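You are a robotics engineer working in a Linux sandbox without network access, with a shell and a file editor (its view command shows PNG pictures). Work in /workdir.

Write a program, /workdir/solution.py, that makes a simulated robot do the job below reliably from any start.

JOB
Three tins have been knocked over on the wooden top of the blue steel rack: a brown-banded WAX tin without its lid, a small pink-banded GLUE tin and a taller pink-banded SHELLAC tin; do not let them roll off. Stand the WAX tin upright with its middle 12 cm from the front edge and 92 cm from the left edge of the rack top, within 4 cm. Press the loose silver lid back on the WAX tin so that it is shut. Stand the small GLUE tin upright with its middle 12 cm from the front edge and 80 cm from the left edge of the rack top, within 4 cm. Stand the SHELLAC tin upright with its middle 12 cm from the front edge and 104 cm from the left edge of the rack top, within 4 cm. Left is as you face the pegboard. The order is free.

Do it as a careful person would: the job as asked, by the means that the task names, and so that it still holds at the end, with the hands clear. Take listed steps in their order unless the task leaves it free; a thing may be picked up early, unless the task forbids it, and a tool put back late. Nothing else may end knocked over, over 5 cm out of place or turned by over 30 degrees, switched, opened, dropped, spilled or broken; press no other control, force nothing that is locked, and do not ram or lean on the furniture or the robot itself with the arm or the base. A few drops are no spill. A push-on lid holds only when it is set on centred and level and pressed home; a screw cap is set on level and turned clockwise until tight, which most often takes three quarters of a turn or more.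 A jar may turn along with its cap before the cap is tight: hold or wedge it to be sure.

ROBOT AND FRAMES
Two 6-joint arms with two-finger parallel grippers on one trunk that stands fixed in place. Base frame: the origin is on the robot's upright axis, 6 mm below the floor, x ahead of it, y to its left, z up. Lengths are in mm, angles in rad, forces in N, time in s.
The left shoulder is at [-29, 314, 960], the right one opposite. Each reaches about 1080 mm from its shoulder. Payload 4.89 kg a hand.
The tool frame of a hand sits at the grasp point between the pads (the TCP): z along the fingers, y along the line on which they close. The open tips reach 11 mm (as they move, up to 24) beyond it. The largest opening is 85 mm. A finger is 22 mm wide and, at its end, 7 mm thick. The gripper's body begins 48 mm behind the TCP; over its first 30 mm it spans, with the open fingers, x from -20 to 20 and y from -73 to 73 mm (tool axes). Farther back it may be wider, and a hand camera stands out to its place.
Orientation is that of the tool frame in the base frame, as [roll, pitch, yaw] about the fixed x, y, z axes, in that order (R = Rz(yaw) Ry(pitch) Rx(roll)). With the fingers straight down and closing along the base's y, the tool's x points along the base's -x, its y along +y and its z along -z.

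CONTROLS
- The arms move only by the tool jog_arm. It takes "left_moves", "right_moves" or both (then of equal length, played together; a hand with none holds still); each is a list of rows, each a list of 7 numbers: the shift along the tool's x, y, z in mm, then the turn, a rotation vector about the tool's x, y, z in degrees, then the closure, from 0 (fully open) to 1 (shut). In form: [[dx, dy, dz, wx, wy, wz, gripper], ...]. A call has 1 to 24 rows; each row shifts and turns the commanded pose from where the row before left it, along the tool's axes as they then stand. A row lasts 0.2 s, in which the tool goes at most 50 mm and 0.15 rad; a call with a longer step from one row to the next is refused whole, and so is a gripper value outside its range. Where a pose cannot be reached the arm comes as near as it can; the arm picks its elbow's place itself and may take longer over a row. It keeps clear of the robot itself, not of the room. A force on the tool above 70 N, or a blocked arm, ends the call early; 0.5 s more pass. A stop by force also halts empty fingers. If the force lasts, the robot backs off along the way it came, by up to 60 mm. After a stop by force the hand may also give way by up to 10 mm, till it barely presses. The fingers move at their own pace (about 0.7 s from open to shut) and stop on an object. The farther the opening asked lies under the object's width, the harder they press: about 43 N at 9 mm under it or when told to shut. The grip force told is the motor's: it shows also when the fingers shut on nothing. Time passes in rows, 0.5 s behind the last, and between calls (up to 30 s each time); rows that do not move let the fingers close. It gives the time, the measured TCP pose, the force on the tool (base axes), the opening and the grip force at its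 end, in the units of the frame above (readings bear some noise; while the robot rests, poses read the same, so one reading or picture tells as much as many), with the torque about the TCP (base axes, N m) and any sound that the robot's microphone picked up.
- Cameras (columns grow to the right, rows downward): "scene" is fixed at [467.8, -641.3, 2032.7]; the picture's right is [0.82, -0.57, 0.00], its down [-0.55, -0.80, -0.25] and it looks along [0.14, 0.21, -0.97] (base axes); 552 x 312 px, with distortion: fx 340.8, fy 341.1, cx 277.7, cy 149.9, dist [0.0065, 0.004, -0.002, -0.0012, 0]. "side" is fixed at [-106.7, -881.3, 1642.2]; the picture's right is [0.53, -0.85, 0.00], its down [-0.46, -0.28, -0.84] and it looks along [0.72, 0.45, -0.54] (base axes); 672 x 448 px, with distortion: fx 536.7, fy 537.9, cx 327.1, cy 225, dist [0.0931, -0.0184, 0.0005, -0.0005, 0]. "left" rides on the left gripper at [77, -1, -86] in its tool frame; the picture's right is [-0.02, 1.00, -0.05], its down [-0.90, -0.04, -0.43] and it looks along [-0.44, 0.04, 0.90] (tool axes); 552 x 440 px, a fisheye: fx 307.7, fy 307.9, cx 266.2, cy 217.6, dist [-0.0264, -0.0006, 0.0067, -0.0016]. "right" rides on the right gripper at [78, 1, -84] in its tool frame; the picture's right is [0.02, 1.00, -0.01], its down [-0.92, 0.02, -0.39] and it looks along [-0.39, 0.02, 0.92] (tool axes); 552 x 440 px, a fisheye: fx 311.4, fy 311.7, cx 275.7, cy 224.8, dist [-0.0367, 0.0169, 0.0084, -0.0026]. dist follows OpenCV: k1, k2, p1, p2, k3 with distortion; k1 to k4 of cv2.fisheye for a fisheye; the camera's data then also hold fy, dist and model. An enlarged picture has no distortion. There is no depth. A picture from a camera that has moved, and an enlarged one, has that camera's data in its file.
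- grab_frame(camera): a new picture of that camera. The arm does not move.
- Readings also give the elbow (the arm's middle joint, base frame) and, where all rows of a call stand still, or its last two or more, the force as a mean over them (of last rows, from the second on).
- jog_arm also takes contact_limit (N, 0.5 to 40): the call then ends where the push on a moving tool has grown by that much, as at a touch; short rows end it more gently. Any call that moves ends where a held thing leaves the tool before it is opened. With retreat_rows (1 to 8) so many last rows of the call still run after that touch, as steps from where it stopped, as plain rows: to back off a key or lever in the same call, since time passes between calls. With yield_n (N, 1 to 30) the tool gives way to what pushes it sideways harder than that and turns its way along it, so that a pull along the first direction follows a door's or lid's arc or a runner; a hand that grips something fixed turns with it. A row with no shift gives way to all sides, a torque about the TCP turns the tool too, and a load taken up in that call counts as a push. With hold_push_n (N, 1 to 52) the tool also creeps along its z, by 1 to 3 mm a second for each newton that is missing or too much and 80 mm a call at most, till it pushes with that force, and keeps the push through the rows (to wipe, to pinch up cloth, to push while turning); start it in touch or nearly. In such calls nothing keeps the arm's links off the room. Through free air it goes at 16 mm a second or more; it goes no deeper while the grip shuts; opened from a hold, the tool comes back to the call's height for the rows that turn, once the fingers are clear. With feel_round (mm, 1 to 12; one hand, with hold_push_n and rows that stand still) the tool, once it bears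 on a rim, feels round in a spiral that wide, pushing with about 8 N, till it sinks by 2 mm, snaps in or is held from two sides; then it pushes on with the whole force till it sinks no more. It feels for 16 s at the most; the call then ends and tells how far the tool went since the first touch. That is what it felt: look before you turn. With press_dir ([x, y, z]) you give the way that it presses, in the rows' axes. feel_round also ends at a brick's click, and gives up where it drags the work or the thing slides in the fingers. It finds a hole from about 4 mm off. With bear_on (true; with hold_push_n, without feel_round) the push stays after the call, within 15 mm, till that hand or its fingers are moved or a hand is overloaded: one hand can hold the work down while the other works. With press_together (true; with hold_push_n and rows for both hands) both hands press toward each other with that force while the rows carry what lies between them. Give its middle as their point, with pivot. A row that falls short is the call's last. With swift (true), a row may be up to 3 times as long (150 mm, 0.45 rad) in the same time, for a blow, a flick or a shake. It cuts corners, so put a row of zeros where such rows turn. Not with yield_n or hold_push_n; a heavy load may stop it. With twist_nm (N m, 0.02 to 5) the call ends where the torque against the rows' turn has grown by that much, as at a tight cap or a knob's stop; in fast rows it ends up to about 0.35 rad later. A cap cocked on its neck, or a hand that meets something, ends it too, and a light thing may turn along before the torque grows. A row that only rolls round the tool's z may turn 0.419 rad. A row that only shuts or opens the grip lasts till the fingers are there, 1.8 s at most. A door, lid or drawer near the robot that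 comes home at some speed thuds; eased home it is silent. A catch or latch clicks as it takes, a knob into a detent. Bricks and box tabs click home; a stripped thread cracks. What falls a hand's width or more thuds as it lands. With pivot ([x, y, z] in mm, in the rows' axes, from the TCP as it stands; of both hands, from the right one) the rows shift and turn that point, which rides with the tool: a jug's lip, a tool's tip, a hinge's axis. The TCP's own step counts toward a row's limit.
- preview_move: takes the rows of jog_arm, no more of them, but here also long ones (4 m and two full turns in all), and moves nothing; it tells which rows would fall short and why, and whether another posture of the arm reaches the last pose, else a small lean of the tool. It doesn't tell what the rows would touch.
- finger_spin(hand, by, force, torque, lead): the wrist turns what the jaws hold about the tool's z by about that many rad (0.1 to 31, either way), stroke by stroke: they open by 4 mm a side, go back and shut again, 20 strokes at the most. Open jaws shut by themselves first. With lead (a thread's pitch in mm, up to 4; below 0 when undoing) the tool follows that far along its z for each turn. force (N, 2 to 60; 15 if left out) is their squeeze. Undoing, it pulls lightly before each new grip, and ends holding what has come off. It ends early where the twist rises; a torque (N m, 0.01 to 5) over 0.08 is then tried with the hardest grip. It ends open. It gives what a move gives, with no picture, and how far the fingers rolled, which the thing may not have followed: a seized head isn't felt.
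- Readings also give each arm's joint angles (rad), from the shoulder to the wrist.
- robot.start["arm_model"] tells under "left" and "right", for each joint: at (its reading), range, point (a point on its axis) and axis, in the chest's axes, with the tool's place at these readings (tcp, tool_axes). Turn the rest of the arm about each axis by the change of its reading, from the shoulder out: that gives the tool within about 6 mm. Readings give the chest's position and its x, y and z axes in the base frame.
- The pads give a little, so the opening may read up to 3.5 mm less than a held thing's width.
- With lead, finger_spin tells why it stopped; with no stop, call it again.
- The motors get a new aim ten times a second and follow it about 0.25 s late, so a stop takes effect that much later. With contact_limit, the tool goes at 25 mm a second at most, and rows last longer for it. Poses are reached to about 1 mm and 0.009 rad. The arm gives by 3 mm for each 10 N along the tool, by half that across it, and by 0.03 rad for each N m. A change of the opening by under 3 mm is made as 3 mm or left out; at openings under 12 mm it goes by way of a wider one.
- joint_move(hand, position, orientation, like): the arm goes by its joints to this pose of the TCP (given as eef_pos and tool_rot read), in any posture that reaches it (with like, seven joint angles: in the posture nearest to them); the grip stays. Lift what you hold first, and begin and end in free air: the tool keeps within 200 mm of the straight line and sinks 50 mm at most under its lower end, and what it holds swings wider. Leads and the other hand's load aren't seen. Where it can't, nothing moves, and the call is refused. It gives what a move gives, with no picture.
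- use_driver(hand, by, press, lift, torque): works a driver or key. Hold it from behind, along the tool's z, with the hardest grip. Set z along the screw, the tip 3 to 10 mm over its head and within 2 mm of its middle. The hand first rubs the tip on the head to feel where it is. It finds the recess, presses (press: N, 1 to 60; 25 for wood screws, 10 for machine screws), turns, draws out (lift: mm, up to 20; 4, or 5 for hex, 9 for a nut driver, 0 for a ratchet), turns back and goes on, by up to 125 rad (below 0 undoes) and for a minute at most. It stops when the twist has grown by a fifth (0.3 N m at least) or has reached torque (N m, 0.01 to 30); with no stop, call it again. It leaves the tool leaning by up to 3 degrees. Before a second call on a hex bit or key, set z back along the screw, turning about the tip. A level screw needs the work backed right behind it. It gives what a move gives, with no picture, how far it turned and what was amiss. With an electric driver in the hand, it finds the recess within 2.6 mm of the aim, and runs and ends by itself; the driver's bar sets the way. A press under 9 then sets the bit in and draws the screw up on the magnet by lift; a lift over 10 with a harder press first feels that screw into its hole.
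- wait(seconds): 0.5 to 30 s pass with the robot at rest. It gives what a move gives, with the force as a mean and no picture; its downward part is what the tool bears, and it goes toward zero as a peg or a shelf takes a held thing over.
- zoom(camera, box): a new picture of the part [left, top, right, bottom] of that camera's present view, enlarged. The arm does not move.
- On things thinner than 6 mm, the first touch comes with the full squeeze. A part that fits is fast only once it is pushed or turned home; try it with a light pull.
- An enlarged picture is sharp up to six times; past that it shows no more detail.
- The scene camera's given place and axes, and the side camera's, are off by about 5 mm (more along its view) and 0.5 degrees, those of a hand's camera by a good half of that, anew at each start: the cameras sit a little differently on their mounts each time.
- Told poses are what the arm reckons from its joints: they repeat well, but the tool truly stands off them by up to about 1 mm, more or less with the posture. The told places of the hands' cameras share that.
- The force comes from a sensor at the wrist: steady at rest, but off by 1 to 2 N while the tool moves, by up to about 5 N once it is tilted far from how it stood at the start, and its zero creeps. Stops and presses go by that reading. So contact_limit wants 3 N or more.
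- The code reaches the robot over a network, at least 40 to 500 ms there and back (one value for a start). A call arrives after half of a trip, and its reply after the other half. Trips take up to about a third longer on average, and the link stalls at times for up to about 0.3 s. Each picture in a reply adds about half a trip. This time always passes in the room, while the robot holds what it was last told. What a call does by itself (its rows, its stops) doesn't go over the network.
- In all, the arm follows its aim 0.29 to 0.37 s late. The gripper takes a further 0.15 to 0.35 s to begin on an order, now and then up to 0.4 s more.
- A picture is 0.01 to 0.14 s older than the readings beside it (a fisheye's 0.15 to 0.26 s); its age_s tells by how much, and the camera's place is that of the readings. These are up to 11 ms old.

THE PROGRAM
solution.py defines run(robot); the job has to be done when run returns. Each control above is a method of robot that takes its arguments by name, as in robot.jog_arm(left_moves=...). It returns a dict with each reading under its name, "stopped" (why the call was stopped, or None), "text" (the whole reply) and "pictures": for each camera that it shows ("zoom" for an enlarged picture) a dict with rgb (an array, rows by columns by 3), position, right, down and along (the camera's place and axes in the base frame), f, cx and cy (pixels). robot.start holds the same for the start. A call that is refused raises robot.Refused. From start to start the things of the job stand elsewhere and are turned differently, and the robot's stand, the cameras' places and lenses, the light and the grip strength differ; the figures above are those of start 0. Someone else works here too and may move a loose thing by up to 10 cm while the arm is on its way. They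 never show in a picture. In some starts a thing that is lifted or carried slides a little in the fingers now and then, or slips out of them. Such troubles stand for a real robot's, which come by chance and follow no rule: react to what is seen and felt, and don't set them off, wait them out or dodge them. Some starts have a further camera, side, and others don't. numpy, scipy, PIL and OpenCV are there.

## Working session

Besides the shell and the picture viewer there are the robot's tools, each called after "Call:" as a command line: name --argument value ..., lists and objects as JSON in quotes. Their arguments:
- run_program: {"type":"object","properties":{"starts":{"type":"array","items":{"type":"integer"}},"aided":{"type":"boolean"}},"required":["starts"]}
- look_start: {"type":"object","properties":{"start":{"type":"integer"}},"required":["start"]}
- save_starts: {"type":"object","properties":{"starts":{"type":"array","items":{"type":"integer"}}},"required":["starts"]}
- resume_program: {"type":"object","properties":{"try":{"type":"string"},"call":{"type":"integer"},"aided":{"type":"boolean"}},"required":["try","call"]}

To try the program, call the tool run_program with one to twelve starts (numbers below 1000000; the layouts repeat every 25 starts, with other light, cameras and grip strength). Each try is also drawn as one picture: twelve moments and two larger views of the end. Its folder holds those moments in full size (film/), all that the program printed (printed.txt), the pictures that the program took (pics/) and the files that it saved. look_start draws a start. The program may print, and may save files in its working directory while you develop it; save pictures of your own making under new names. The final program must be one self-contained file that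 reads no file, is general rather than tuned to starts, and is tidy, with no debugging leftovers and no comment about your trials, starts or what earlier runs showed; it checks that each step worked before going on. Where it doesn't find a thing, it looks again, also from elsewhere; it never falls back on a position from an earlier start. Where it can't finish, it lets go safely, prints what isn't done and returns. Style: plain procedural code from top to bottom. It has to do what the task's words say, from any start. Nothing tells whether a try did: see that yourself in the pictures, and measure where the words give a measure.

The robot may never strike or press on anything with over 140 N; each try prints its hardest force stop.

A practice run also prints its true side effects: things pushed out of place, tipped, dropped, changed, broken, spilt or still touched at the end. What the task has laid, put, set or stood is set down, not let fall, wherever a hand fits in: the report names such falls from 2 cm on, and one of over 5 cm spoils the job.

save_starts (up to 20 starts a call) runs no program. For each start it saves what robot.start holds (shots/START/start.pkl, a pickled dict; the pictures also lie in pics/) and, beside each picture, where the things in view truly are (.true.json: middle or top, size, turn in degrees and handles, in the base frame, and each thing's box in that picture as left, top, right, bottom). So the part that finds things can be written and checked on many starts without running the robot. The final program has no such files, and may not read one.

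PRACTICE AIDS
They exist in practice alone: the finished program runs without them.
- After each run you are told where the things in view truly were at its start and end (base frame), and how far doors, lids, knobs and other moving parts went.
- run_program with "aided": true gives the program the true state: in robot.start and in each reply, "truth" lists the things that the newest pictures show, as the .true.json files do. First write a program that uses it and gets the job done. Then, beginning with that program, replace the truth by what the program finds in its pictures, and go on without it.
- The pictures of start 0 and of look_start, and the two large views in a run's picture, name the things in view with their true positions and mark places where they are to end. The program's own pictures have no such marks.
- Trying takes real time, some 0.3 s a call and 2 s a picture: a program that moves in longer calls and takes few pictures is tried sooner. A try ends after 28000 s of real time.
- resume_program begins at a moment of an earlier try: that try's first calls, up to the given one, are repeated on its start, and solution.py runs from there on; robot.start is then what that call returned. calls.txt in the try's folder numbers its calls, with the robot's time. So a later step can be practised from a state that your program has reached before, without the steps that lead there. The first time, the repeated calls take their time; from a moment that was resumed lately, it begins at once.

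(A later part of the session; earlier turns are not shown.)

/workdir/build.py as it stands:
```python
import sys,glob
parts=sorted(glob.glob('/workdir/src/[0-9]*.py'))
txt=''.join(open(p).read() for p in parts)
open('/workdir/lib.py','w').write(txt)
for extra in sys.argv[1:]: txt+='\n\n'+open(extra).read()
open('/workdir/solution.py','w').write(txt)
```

```bash
cd /workdir && export OMP_NUM_THREADS=1 OPENBLAS_NUM_THREADS=1 && python build.py && wc solution.py && awk 'length>120' solution.py | wc -l && python -m pyflakes solution.py; ls; cat meas.py; cat ends.py
```

```text
 1703 10521 82473 solution.py
0
build.py
data
dbg_plan.py
dev
ds.py
ed.py
ends.py
geo.py
lib.py
meas.py
mkcache.py
mksv.py
odd.sh
pics
q.py
q2.py
r420.py
runs
rv.py
shots
solution.py
src
start0
sv
t_box.py
t_box2.py
t_close.py
t_find.py
t_fuzz.py
t_hand.py
t_lid.py
t_nb.py
t_path.py
t_plan.py
t_rack.py
t_rack2.py
t_self.py
t_sv.py
topview.py
tr.py
import sys,numpy as np
for l in sys.stdin:
    s,*a=map(float,l.split()); w,(x,y,z,yaw),g,h=a[:3],a[3:7],a[7:10],a[10:13]; t=np.radians(yaw); o=''
    for n,p,u,hh in (('wax',w,920,60.25),('glue',g,800,36.5),('shel',h,1040,54)):
        d=np.array(p)-[x,y,z]; U=845+d[0]*np.cos(t)+d[1]*np.sin(t); V=180-d[0]*np.sin(t)+d[1]*np.cos(t)
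        o+=f' {n} {np.hypot(U-u,V-120):.0f}mm dz{d[2]-hh:+.1f}'
    print(int(s),o)
import sys,glob,cv2,numpy as np
ims=[]
for d in sorted(glob.glob(f'runs/{sys.argv[1]}_start*')):
    im=cv2.imread(sorted(glob.glob(d+'/pics/*.png'))[-3])[::-1,::-1][175:335,262:552]
    im=cv2.resize(im,None,fx=1.35,fy=1.35,interpolation=cv2.INTER_CUBIC); cv2.putText(im,d.split('start')[1],(4,18),0,.6,(0,0,255),2); ims.append(im)
ims+=[0*ims[0]]*(-len(ims)%3)
cv2.imwrite('/tmp/ends.png',np.vstack([np.hstack(ims[i:i+3]) for i in range(0,len(ims),3)]))
python3.13: No module named pyflakes
```

```bash
cd /workdir && sed -n 1,520p solution.py
```

```text
"""Stand three tins on their places on the rack top and press the lid onto the WAX tin.

Lengths are in mm. Poses are 4 x 4 matrices. Unless a name says otherwise they are given in the
rack frame: origin at the top's front left corner, x along the front edge, y toward the
pegboard, z up. The dict `job` carries the robot, its latest readings and all that was seen.
"""
import itertools

import cv2
import numpy as np
from scipy import ndimage
from scipy.optimize import least_squares
from scipy.spatial.transform import Rotation

HANDS = ("left", "right")
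X, Y, Z = np.eye(3)

# The arms: foot of the right one in the base frame (the left is its mirror image) and links.
ARM_FOOT = np.array([60.0, -420.0, 960.0])
UPPER_ARM, FOREARM, WRIST_ASIDE, WRIST_LINK, TOOL_LENGTH = 425.0, 392.0, 134.0, 100.0, 242.0
FULL_OPENING = 85.0
CAMERA_ABOUT = np.array([78.0, 0.0, -85.0])

# Within these joint angles a hand stays clear of its own arm.
JOINT_LOW = np.array([-2.2, -1.3, 0.12, 0.45, 0.3, -2.98])
JOINT_HIGH = np.array([2.2, 1.9, 2.7, 4.1, 2.52, 2.98])

# Where the hand waits before a grip, how high things are carried, how low the pads go beside the lid.
STAND_OFF, CARRY_HEIGHT, PAD_OVER_TOP, LID_HOVER = 75.0, 16.0, 5.0, 20.0

# The furniture: the rack top, and the shelves that overhang its back.
RACK_LENGTH, RACK_DEPTH = 1690.0, 360.0
SHELF_FRONT, SHELF_UNDERSIDE = 230.0, 185.0
RACK_HEIGHT_ABOUT = 815.0

# The tins: radius, height of the body, height of the lid and colour of the band.
TINS = {"wax": (33.5, 120.5, 19.0, "brown"),
        "glue": (30.7, 73.0, 12.0, "pink"),
        "shellac": (33.7, 108.0, 17.5, "pink")}
LID_RADIUS, LID_HEIGHT = 34.1, 19.0
GOALS = {"glue": (800.0, 120.0), "wax": (920.0, 120.0), "shellac": (1040.0, 120.0)}

# The least and the greatest half sizes of a carton on the top.
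CARTON_HALVES = ((90.0, 72.0, 40.0), (110.0, 88.0, 51.0))

# From where to where a hand camera looks to see the whole top.
SURVEY = (((150, -150, 420), (150, 100, 0)), ((480, -110, 420), (600, 130, 30)),
          ((700, 40, 470), (720, 120, 30)), ((880, -130, 400), (820, 130, 30)),
          ((1080, 30, 450), (1150, 120, 0)), ((1300, -110, 400), (1280, 130, 0)))

# The share of a thing's outline that has to lie on edges in the pictures; the same for a held thing.
GOOD_MATCH, CLEAR_MATCH = 0.53, 0.7

# Mean and spread of lightness, red over green and green over blue, as logs relative to the wood.
MATERIALS = {"wood": ((0.05, 0.0, 0.0), (0.4, 0.037, 0.052)),
             "metal": ((-0.2, -0.09, -0.2), (0.25, 0.05, 0.065)),
             "paper": ((0.25, -0.09, -0.19), (0.25, 0.05, 0.06)),
             "pink": ((0.0, 0.26, -0.29), (0.35, 0.11, 0.09)),
             "brown": ((-0.75, 0.14, -0.04), (0.26, 0.065, 0.11)),
             "carton": ((-0.1, 0.09, 0.13), (0.35, 0.05, 0.06)),
             "yellow": ((-0.3, 0.1, 0.8), (0.4, 0.1, 0.18)),
             "blue": ((0.0, -0.23, -0.38), (0.35, 0.06, 0.08))}


# ---------------------------------------------------------------- geometry

def unit(v):
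    return v / (np.linalg.norm(v, axis=-1, keepdims=True) + 1e-12)


def dot(a, b):
    return (a * b).sum(-1)


def turn(axis, angle):
    """Rotation matrices about an axis, one for each angle."""
    vectors = np.asarray(angle, float)[..., None] * axis
    return Rotation.from_rotvec(vectors.reshape(-1, 3)).as_matrix().reshape(vectors.shape + (3,))


def make_pose(rotation, position):
    rotation, position = np.asarray(rotation, float), np.asarray(position, float)
    pose = np.zeros(np.broadcast_shapes(rotation.shape[:-2], position.shape[:-1]) + (4, 4))
    pose[..., :3, :3], pose[..., :3, 3], pose[..., 3, 3] = rotation, position, 1
    return pose


def shift(offset):
    return make_pose(np.eye(3), offset)


def inverse(pose):
    back = np.swapaxes(pose[..., :3, :3], -1, -2)
    return make_pose(back, -(back @ pose[..., :3, 3:])[..., 0])


def transform(pose, points):
    return points @ np.swapaxes(pose[..., :3, :3], -1, -2) + pose[..., None, :3, 3]


def frame(z_axis, x_hint):
    """The rotation with this z axis whose x axis is nearest to the hint."""
    z_axis = unit(z_axis)
    y_axis = unit(np.cross(z_axis, x_hint))
    return np.stack([np.cross(y_axis, z_axis), y_axis, z_axis + 0 * y_axis], -1)


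def pose_step(start, end):
    """Shift and rotation vector from one pose to another, in the axes of the first."""
    step = inverse(start) @ end
    return step[:3, 3], Rotation.from_matrix(step[:3, :3]).as_rotvec()


def grid(*axes):
    return np.stack(np.meshgrid(*axes, indexing="ij"), -1).reshape(-1, len(axes)).astype(float)


def climb(score, start, spread, rounds=8, count=120):
    """Improve parameters by sampling ever more closely round the best ones."""
    random = np.random.default_rng(0)
    best, spread = np.array(start, float), np.array(spread, float)
    for _ in range(rounds):
        tries = best + spread * random.normal(size=(count, len(best)))
        elite = tries[np.argsort(-score(tries))[:count // 10]]
        best, spread = elite.mean(0), 0.4 * spread + 0.6 * elite.std(0)
    return best, score(best[None])[0]


# ---------------------------------------------------------------- arm kinematics

def mirror(hand):
    return np.diag([1.0, -1.0 if hand == "left" else 1.0, 1.0, 1.0])


def arm_plane(yaw):
    """Directions along and across the upright plane in which an arm bends."""
    zero = np.zeros_like(yaw)
    return (np.stack([np.cos(yaw), np.sin(yaw), zero], -1),
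            np.stack([-np.sin(yaw), np.cos(yaw), zero], -1))


def solve_joints(job, hand, poses):
    """Joint angles for tool poses, and whether they are well within the joints' ranges."""
    tool = mirror(hand) @ job["rack"] @ poses @ mirror(hand)
    tool_x, tool_z = tool[..., :3, 0], tool[..., :3, 2]
    wrist = tool[..., :3, 3] - TOOL_LENGTH * tool_z - ARM_FOOT
    radius = np.maximum(np.hypot(wrist[..., 0], wrist[..., 1]), WRIST_ASIDE)
    yaw = np.arctan2(wrist[..., 1], wrist[..., 0]) - np.arcsin(WRIST_ASIDE / radius)
    along, across = arm_plane(yaw)
    link = unit(np.cross(tool_z, across))
    fore_end = wrist - WRIST_LINK * link
    out, up = dot(fore_end, along), fore_end[..., 2]
    cosine = (out ** 2 + up ** 2 - UPPER_ARM ** 2 - FOREARM ** 2) / (2 * UPPER_ARM * FOREARM)
    elbow = np.arccos(np.clip(cosine, -1, 1))
    shoulder = np.arctan2(out, up) - np.arctan2(FOREARM * np.sin(elbow),
                                                UPPER_ARM + FOREARM * np.cos(elbow))
    pitch = shoulder + elbow + np.arctan2(link[..., 2], dot(link, along))
    pitch = (pitch + 1.5) % (2 * np.pi) - 1.5
    bend = np.arccos(np.clip(dot(tool_z, across), -1, 1))
    roll = np.arctan2(dot(tool_x, np.cross(link, tool_z)), -dot(tool_x, link))
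    joints = np.stack([yaw, shoulder, elbow, pitch, bend, roll], -1)
    return joints, ((joints > JOINT_LOW) & (joints < JOINT_HIGH)).all(-1) & (radius > 190)


def arm_links(job, hand, joints):
    """Tool poses for joint angles, and the centres and radii of balls that cover the arm's links."""
    yaw, shoulder, elbow, pitch, bend, roll = (joints[..., i, None] for i in range(6))
    along, across = arm_plane(yaw[..., 0])
    knee = ARM_FOOT + UPPER_ARM * (np.sin(shoulder) * along + np.cos(shoulder) * Z)
    fore_end = knee + FOREARM * (np.sin(shoulder + elbow) * along + np.cos(shoulder + elbow) * Z)
    link = np.cos(shoulder + elbow - pitch) * along - np.sin(shoulder + elbow - pitch) * Z
    corner = fore_end + WRIST_ASIDE * across
    tool_z = np.cos(bend) * across + np.sin(bend) * np.cross(across, link)
    tool_x = np.sin(roll) * np.cross(link, tool_z) - np.cos(roll) * link
    tool = make_pose(frame(tool_z, tool_x), corner + WRIST_LINK * link + TOOL_LENGTH * tool_z)
    links = [(ARM_FOOT + 138 * across, knee + 138 * across, 66, 6),
             (knee + 7 * across, fore_end + 7 * across, 52, 9),
             (fore_end - 20 * across, corner, 48, 4),
             (corner - 25 * link, corner + 60 * link, 48, 3)]
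    to_rack = inverse(job["rack"]) @ mirror(hand)
    centres = np.concatenate([np.linspace(a, b, n, axis=-2) for a, b, _, n in links], -2)
    radii = np.concatenate([np.full(n, float(r)) for _, _, r, n in links])
    return to_rack @ tool @ mirror(hand), transform(to_rack, centres), radii


# ---------------------------------------------------------------- clearance

def cylinder(pose, radius, height, margin=0.0):
    """A cylinder. Its rings are the edges round it: shares of half height and radius, step in tone."""
    return {"pose": pose, "half": np.array([radius, height / 2]), "margin": margin,
            "rings": [(level, 1, np.zeros(3)) for level in (-1, 1)], "outline": cylinder_outline}


def box(pose, low, high, margin=0.0):
    low, high = np.array(low, float), np.array(high, float)
    return {"pose": pose @ shift((low + high) / 2), "half": (high - low) / 2, "margin": margin,
            "outline": box_outline}


def distance_to(solid, points):
    """Signed distance of points from a cylinder or a box."""
    back = solid["pose"][:3, :3].T
    spans = np.abs(back @ points.reshape(-1, 3).T - back @ solid["pose"][:3, 3:])
    if len(solid["half"]) == 2:
        spans = np.array([np.sqrt(spans[0] ** 2 + spans[1] ** 2), spans[2]])
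    over = spans - solid["half"][:, None]
    return (np.sqrt((np.maximum(over, 0) ** 2).sum(0)) + np.minimum(over.max(0), 0)).reshape(points.shape[:-1])


def tip_reach(opening):
    return np.interp(opening, [0, 42, 68, FULL_OPENING], [24, 22, 17, 11])


def hand_balls(opening):
    """The hand as balls in the tool frame, in rows of x, y, z and radius."""
    gap, tip = opening / 2, tip_reach(opening)
    finger = [(7.5, gap + 3.5, tip - 3.5, 3.5), (2.5, gap + 3.5, tip - 3.5, 3.5),
              (4.5, gap + 7, tip - 12, 7), (4.5, gap + 7, tip - 22, 7), (4.5, gap + 7, tip - 33, 7),
              (10, gap + 10, tip - 47, 10), (6, gap + 23, tip - 52, 9),
              (6, gap / 2 + 41, tip / 2 - 67, 9), (6, 59, -83, 9),
              (8, 14, -61, 13), (20, 20, -108, 11)]
    finger += [(x, 12.7 + share * (gap - 5), share * (tip + 32) - 76.6, 5)
               for x, share in ((5, 0.8), (14, 0.8), (14, 0.6))]
    balls = [(sx * x, sy * y, z, r) for x, y, z, r in finger for sx in (-1, 1) for sy in (-1, 1)]
    body = [(0, 22, -83, 21), (-41, 6, -95, 17), (-41, 6, -110, 17), (80, 6, -99, 25)]
    balls += [(x, sy * y, z, r) for x, y, z, r in body for sy in (-1, 1)]
    balls += [(0, 0, -68, 20), (52, 0, -116, 12), (0, 0, -258, 48)]
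    balls += [(0, 0, z, 40) for z in (-130, -155, -180, -205, -230)]
    return np.array(balls, float)


def shelves():
    return box(np.eye(4), [-200, SHELF_FRONT, SHELF_UNDERSIDE], [RACK_LENGTH + 200, 900, 1500], 8)


def furniture():
    """The rack top first; then what lies below it, the pegboard and the shelves."""
    rack, end = np.eye(4), RACK_LENGTH
    return [box(rack, [0, -3, -900], [end, RACK_DEPTH, 0]),
            box(rack, [-600, -900, -900], [end + 600, 0, -90]),
            box(rack, [-600, RACK_DEPTH, -900], [end + 600, 900, 1500], 10),
            shelves(),
            box(rack, [-200, SHELF_FRONT, 450], [end + 200, 900, 1500], 30)]


def clearance(job, hand, poses, opening, solids):
    """For each tool pose, the least distance of hand and arm from the solids and the robot.

    Poses that are out of reach count as -100. The joint angles come second.
    """
    joints, reachable = solve_joints(job, hand, poses)
    gaps = np.full(reachable.shape, -100.0)
    if not reachable.any():
        return gaps, joints
    _, arm, arm_radii = arm_links(job, hand, joints[reachable])
    balls = hand_balls(opening)
    centres = np.concatenate([transform(poses[reachable], balls[:, :3]), arm], -2)
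    radii = np.concatenate([balls[:, 3], arm_radii + 8])
    gap = np.full(len(centres), 100.0)
    for solid in solids:
        gap = np.minimum(gap, (distance_to(solid, centres) - radii).min(-1) - solid["margin"])
    coarse = (radii > 24) | (np.arange(len(radii)) < 2)
    centres, radii = centres[:, coarse], np.maximum(radii[coarse], 25)
    base = inverse(job["rack"])
    for solid in (box(base, [-110, -540, 0], [170, 540, 800]), box(base, [-85, -30, 0], [-20, 30, 1900])):
        gap = np.minimum(gap, (distance_to(solid, centres) - radii).min(-1) - 15)
    other = other_hand(hand)
    other_tool, other_arm, _ = arm_links(job, other, joints_now(job, other))
    other_hand_line = transform(other_tool, np.outer([-20, -90, -170, -250], Z))
    for point in np.concatenate([other_arm[::2], other_hand_line]):
        gap = np.minimum(gap, (np.linalg.norm(centres - point, axis=-1) - radii).min(-1) - 95)
    gaps[reachable] = gap
    return gaps, joints


def path_clearance(job, hand, poses, opening, solids):
    """The clearances along a path; they count as -100 where the arm would have to flip."""
    gaps, joints = clearance(job, hand, poses, opening, solids)
    gaps[1:][np.abs(np.diff(joints, axis=0)).max(-1) > 0.6] = -100
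    return gaps


def others_than(job, name):
    return [solid for key, solid in job["things"].items() if key != name]


def surroundings(job, without=None):
    return furniture() + others_than(job, without)


# ---------------------------------------------------------------- moving

def other_hand(hand):
    return HANDS[hand == "left"]


def tool_now(job, hand):
    state = job["state"]
    rotation = Rotation.from_euler("xyz", state[hand + "_tool_rot"]).as_matrix()
    return inverse(job["rack"]) @ make_pose(rotation, state[hand + "_eef_pos"])


def joints_now(job, hand):
    return solve_joints(job, hand, tool_now(job, hand))[0]


def opening_now(job, hand):
    return job["state"][hand + "_opening"]


def jog(job, hand, rows, **options):
    """Play rows of shifts and turns with the present grip; tell whether all of them ran."""
    closure = float(np.clip(1 - job["opening"][hand] / FULL_OPENING, 0, 1))
    rows = [[float(value) for value in row] + [closure] for row in rows]
    for first in range(0, len(rows), 24):
        job["state"] = job["robot"].jog_arm(**{hand + "_moves": rows[first:first + 24]}, **options)
        job["heard"] += job["state"].get("heard") or ""
        if job["state"]["stopped"]:
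            return False
    return True


def follow(job, hand, poses, stride=40.0, swing=0.13, **options):
    """Move the tool through the poses, by at most stride mm and swing rad a row."""
    poses = np.array([tool_now(job, hand), *poses])
    steps = [pose_step(a, b) for a, b in zip(poses, poses[1:])]
    effort = [max(np.linalg.norm(d) / stride, np.linalg.norm(w) / swing, 1e-6) for d, w in steps]
    clock = np.concatenate([[0], np.cumsum(effort)])
    pace = np.concatenate([[0.5], np.ones(int(clock[-1])), [0.5]])
    rows, last = [], poses[0]
    for moment in np.cumsum(pace) * clock[-1] / pace.sum():
        leg = min(np.searchsorted(clock, moment), len(steps)) - 1
        share = (moment - clock[leg]) / effort[leg]
        pose = poses[leg] @ make_pose(turn(steps[leg][1], share), share * steps[leg][0])
        offset, spin = pose_step(last, pose)
        rows.append([*offset, *np.degrees(spin)])
        last = pose
    return jog(job, hand, rows, **options)


def distance_left(job, hand, pose):
    return np.linalg.norm((tool_now(job, hand) - pose)[:3, 3])


def set_grip(job, hand, opening):
    job["opening"][hand] = opening
    jog(job, hand, np.zeros((3, 6)))


def load_on(job, hand):
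    """The weight that the wrist feels, in N."""
    jog(job, hand, np.zeros((3, 6)))
    return -job["state"][hand + "_wrist_force"][2]


def nearest_joints(job, hand, poses):
    return np.clip(solve_joints(job, hand, poses)[0], JOINT_LOW + 0.001, JOINT_HIGH - 0.001)


def joint_line(job, hand, start, end):
    count = int(np.abs(end - start).max() / 0.04) + 2
    return arm_links(job, hand, np.linspace(start, end, count))[0]


def free_path(job, hand, goal):
    """Tool poses that take the empty hand to the goal clear of everything, or None."""
    solids, opening = surroundings(job), job["opening"][hand]
    start, end = nearest_joints(job, hand, np.array([tool_now(job, hand), goal]))
    ends = arm_links(job, hand, np.array([start, end]))[0]
    end_gaps = clearance(job, hand, ends, opening, solids)[0]

    def clear(poses):
        away = np.linalg.norm(poses[:, None, :3, 3] - ends[:, :3, 3], axis=-1)
        needed = np.minimum(35, (end_gaps - 3 + 0.1 * away).min(-1))
        return (clearance(job, hand, poses, opening, solids)[0] >= needed).all()

    random = np.random.default_rng(0)
    for attempt in range(200):
        stops = [start, end]
        if attempt:
            backed = shift(random.uniform([-120, -180, 20], [40, 0, 200], (2, 3))) @ ends
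            stops[1:1] = nearest_joints(job, hand, backed)
        if attempt > 30:
            middle = (stops[1] + stops[2]) / 2 + random.normal(0, 0.3, 6)
            stops.insert(2, np.clip(middle, JOINT_LOW + 0.05, JOINT_HIGH - 0.05))
        poses = np.concatenate([joint_line(job, hand, a, b) for a, b in zip(stops, stops[1:])])
        if clear(poses):
            return poses
    return None


def travel(job, hand, goal):
    poses = free_path(job, hand, goal)
    return poses is not None and follow(job, hand, poses) and distance_left(job, hand, goal) < 10


def rest_pose(job, hand):
    """High above the arm's own side of the trunk, with the fingers down."""
    return inverse(job["rack"]) @ mirror(hand) @ make_pose(frame(-Z, -X), [350, -330, 1290]) @ mirror(hand)


def park(job, hand):
    goal = rest_pose(job, hand)
    return distance_left(job, hand, goal) < 20 or travel(job, hand, goal)


# ---------------------------------------------------------------- cameras

def camera_pose(picture):
    """Where a picture was taken from, in the base frame."""
    return make_pose(frame(picture["along"], picture["right"]), picture["position"])


def project(view, points):
    """Pixel columns and rows of points."""
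    x, y, z = np.moveaxis((points - view["pose"][:3, 3]) @ view["pose"][:3, :3], -1, 0)
    aside, k = np.hypot(x, y) + 1e-9, view.get("dist", np.zeros(5))
    if view.get("model") == "fisheye":
        angle = np.minimum(np.arctan2(aside, z), 1.4)
        scale = angle * np.polyval([k[3], k[2], k[1], k[0], 1], angle ** 2) / aside
    else:
        slope = np.minimum(aside / np.maximum(z, 1e-3), 1.6)
        scale = slope * np.polyval([k[4], k[1], k[0], 1], slope ** 2) / aside
    return np.stack([view["f"] * scale * x + view["cx"],
                     view.get("fy", view["f"]) * scale * y + view["cy"]], -1)


def sample(image, pixels):
    """Values of an image at any array of pixels; zero outside it."""
    flat = pixels.reshape(-1, 2).astype(np.float32)
    rows = np.resize(flat, (len(flat) // 512 + 1, 512, 2))
    values = cv2.remap(image, rows, None, cv2.INTER_LINEAR).reshape(-1, *image.shape[2:])
    return values[:len(flat)].reshape(pixels.shape[:-1] + image.shape[2:])


def tones(rgb, blur):
    """Lightness, red over green and green over blue, as logs."""
    red, green, blue = cv2.split(np.log(cv2.GaussianBlur(np.float32(rgb), (0, 0), blur) + 10))
    light = (red + green + blue) / 3
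    return cv2.merge([light, red - green + 0.07 * light, green - blue + 0.14 * light])


def find_mount(job, hand, picture):
    """The camera's pose on the open hand, corrected by where it sees the pads' light flanks."""
    told = inverse(job["rack"] @ tool_now(job, hand)) @ camera_pose(picture)
    view, light = dict(picture, pose=told), tones(picture["rgb"], 1.5)[..., 0].copy()
    middle = opening_now(job, hand) / 2 + 4.1
    pairs = [((middle + 1.6 * side, z), (middle + 3.8 * side, z))
             for side in (-1, 1) for z in np.linspace(-22, -6, 5)]
    pairs += [((middle + y, -25.2), (middle + y, -28.0)) for y in (-1.5, -0.5, 0.5, 1.5)]
    pairs += [((middle, z), (middle - 4.5, z)) for z in (0, 4)]
    points = np.array([[(12, side * y, z - 0.4) for y, z in pair] for pair in pairs for side in (-1, 1)])

    def contrast(offsets):
        seen = sample(light, project(view, points - offsets[:, None, None]))
        return np.clip(seen[..., 0] - seen[..., 1], -0.8, 0.8).mean(-1) - seen[..., 0].std(-1)

    offsets = grid(*[np.arange(-7.0, 7.5)] * 3)
    start = offsets[(contrast(offsets) - 0.001 * dot(offsets, offsets)).argmax()]
    offset, score = climb(contrast, start, [0.7] * 3)
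    return shift(offset) @ told if score > 0.12 else told


def hand_mask(job, hand, view):
    """1 where a hand camera looks past its own hand."""
    free = np.ones(view["rgb"].shape[:2], np.float32)
    balls = hand_balls(opening_now(job, hand))
    balls = balls[balls[:, 2] > -90]
    directions = unit(grid(*[(-1, -0.3, 0.3, 1)] * 3))
    for centre, radius in zip(balls[:, :3], balls[:, 3]):
        pixels = project(dict(view, pose=job["mount"][hand]), centre + (radius + 2.5) * directions)
        cv2.fillConvexPoly(free, cv2.convexHull(np.int32(pixels)), 0)
    lit = np.float32(cv2.blur(view["rgb"].max(-1), (9, 9)) > 6)
    return free * cv2.erode(lit, np.ones((15, 15)), borderType=cv2.BORDER_CONSTANT, borderValue=0)


def make_view(job, picture, hand=None):
    """A picture with its tones and its pose in the rack frame."""
    view = dict(picture, tone=tones(picture["rgb"], 0.9))
    if hand:
        view.update(pose=tool_now(job, hand) @ job["mount"][hand], free=hand_mask(job, hand, view))
    else:
        view.update(pose=inverse(job["rack"]) @ camera_pose(picture),
                    free=np.ones(picture["rgb"].shape[:2], np.float32))
    return view


def take_view(job, hand):
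    return make_view(job, job["robot"].grab_frame(camera=hand)["pictures"][hand], hand)


def in_sight(view, points, solids):
    """Which points show in a view, hidden neither by the hand nor by one of the solids."""
    seen = sample(view["free"], project(view, points)) > 0.99
    way = view["pose"][:3, 3] - points
    steps = np.minimum(np.arange(8, 330, 8), np.linalg.norm(way, axis=-1, keepdims=True))
    rays = points[:, None] + steps[..., None] * unit(way)[:, None]
    for solid in solids:
        seen &= distance_to(solid, rays).min(-1) > 1
    return seen


def label_materials(view, solids):
    """Add to a view how likely each pixel shows each material."""
    top = grid(np.arange(20, RACK_LENGTH, 15), np.arange(15, 290, 15), [2])
    top = top[sample(view["free"], project(view, top)) > 0.99]
    top = top[np.argsort(np.linalg.norm(top - view["pose"][:3, 3], axis=-1))[:1400]]
    bare = in_sight(view, top, solids) & (sample(view["rgb"], project(view, top)).max(-1) < 235)
    samples = sample(view["tone"], project(view, top[bare]))
    if len(samples) < 30:
        samples = view["tone"][view["free"] > 0]
    dim, bright = np.percentile(samples[:, 0], [10, 75])
    wood = np.median(samples[(samples[:, 0] >= dim) & (samples[:, 0] <= bright)], 0)
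    tone = np.clip(view["tone"] - wood, [-1.2, -0.3, -0.5], [0.7, 0.45, 0.85]).astype(np.float32)
    chance = {name: np.exp(-0.5 * (((tone - np.float32(mean)) / np.float32(spread)) ** 2).sum(-1))
              for name, (mean, spread) in MATERIALS.items()}
    total = sum(chance.values()) + 0.003
    view["is"] = {name: view["free"] * value / total for name, value in chance.items()}
```

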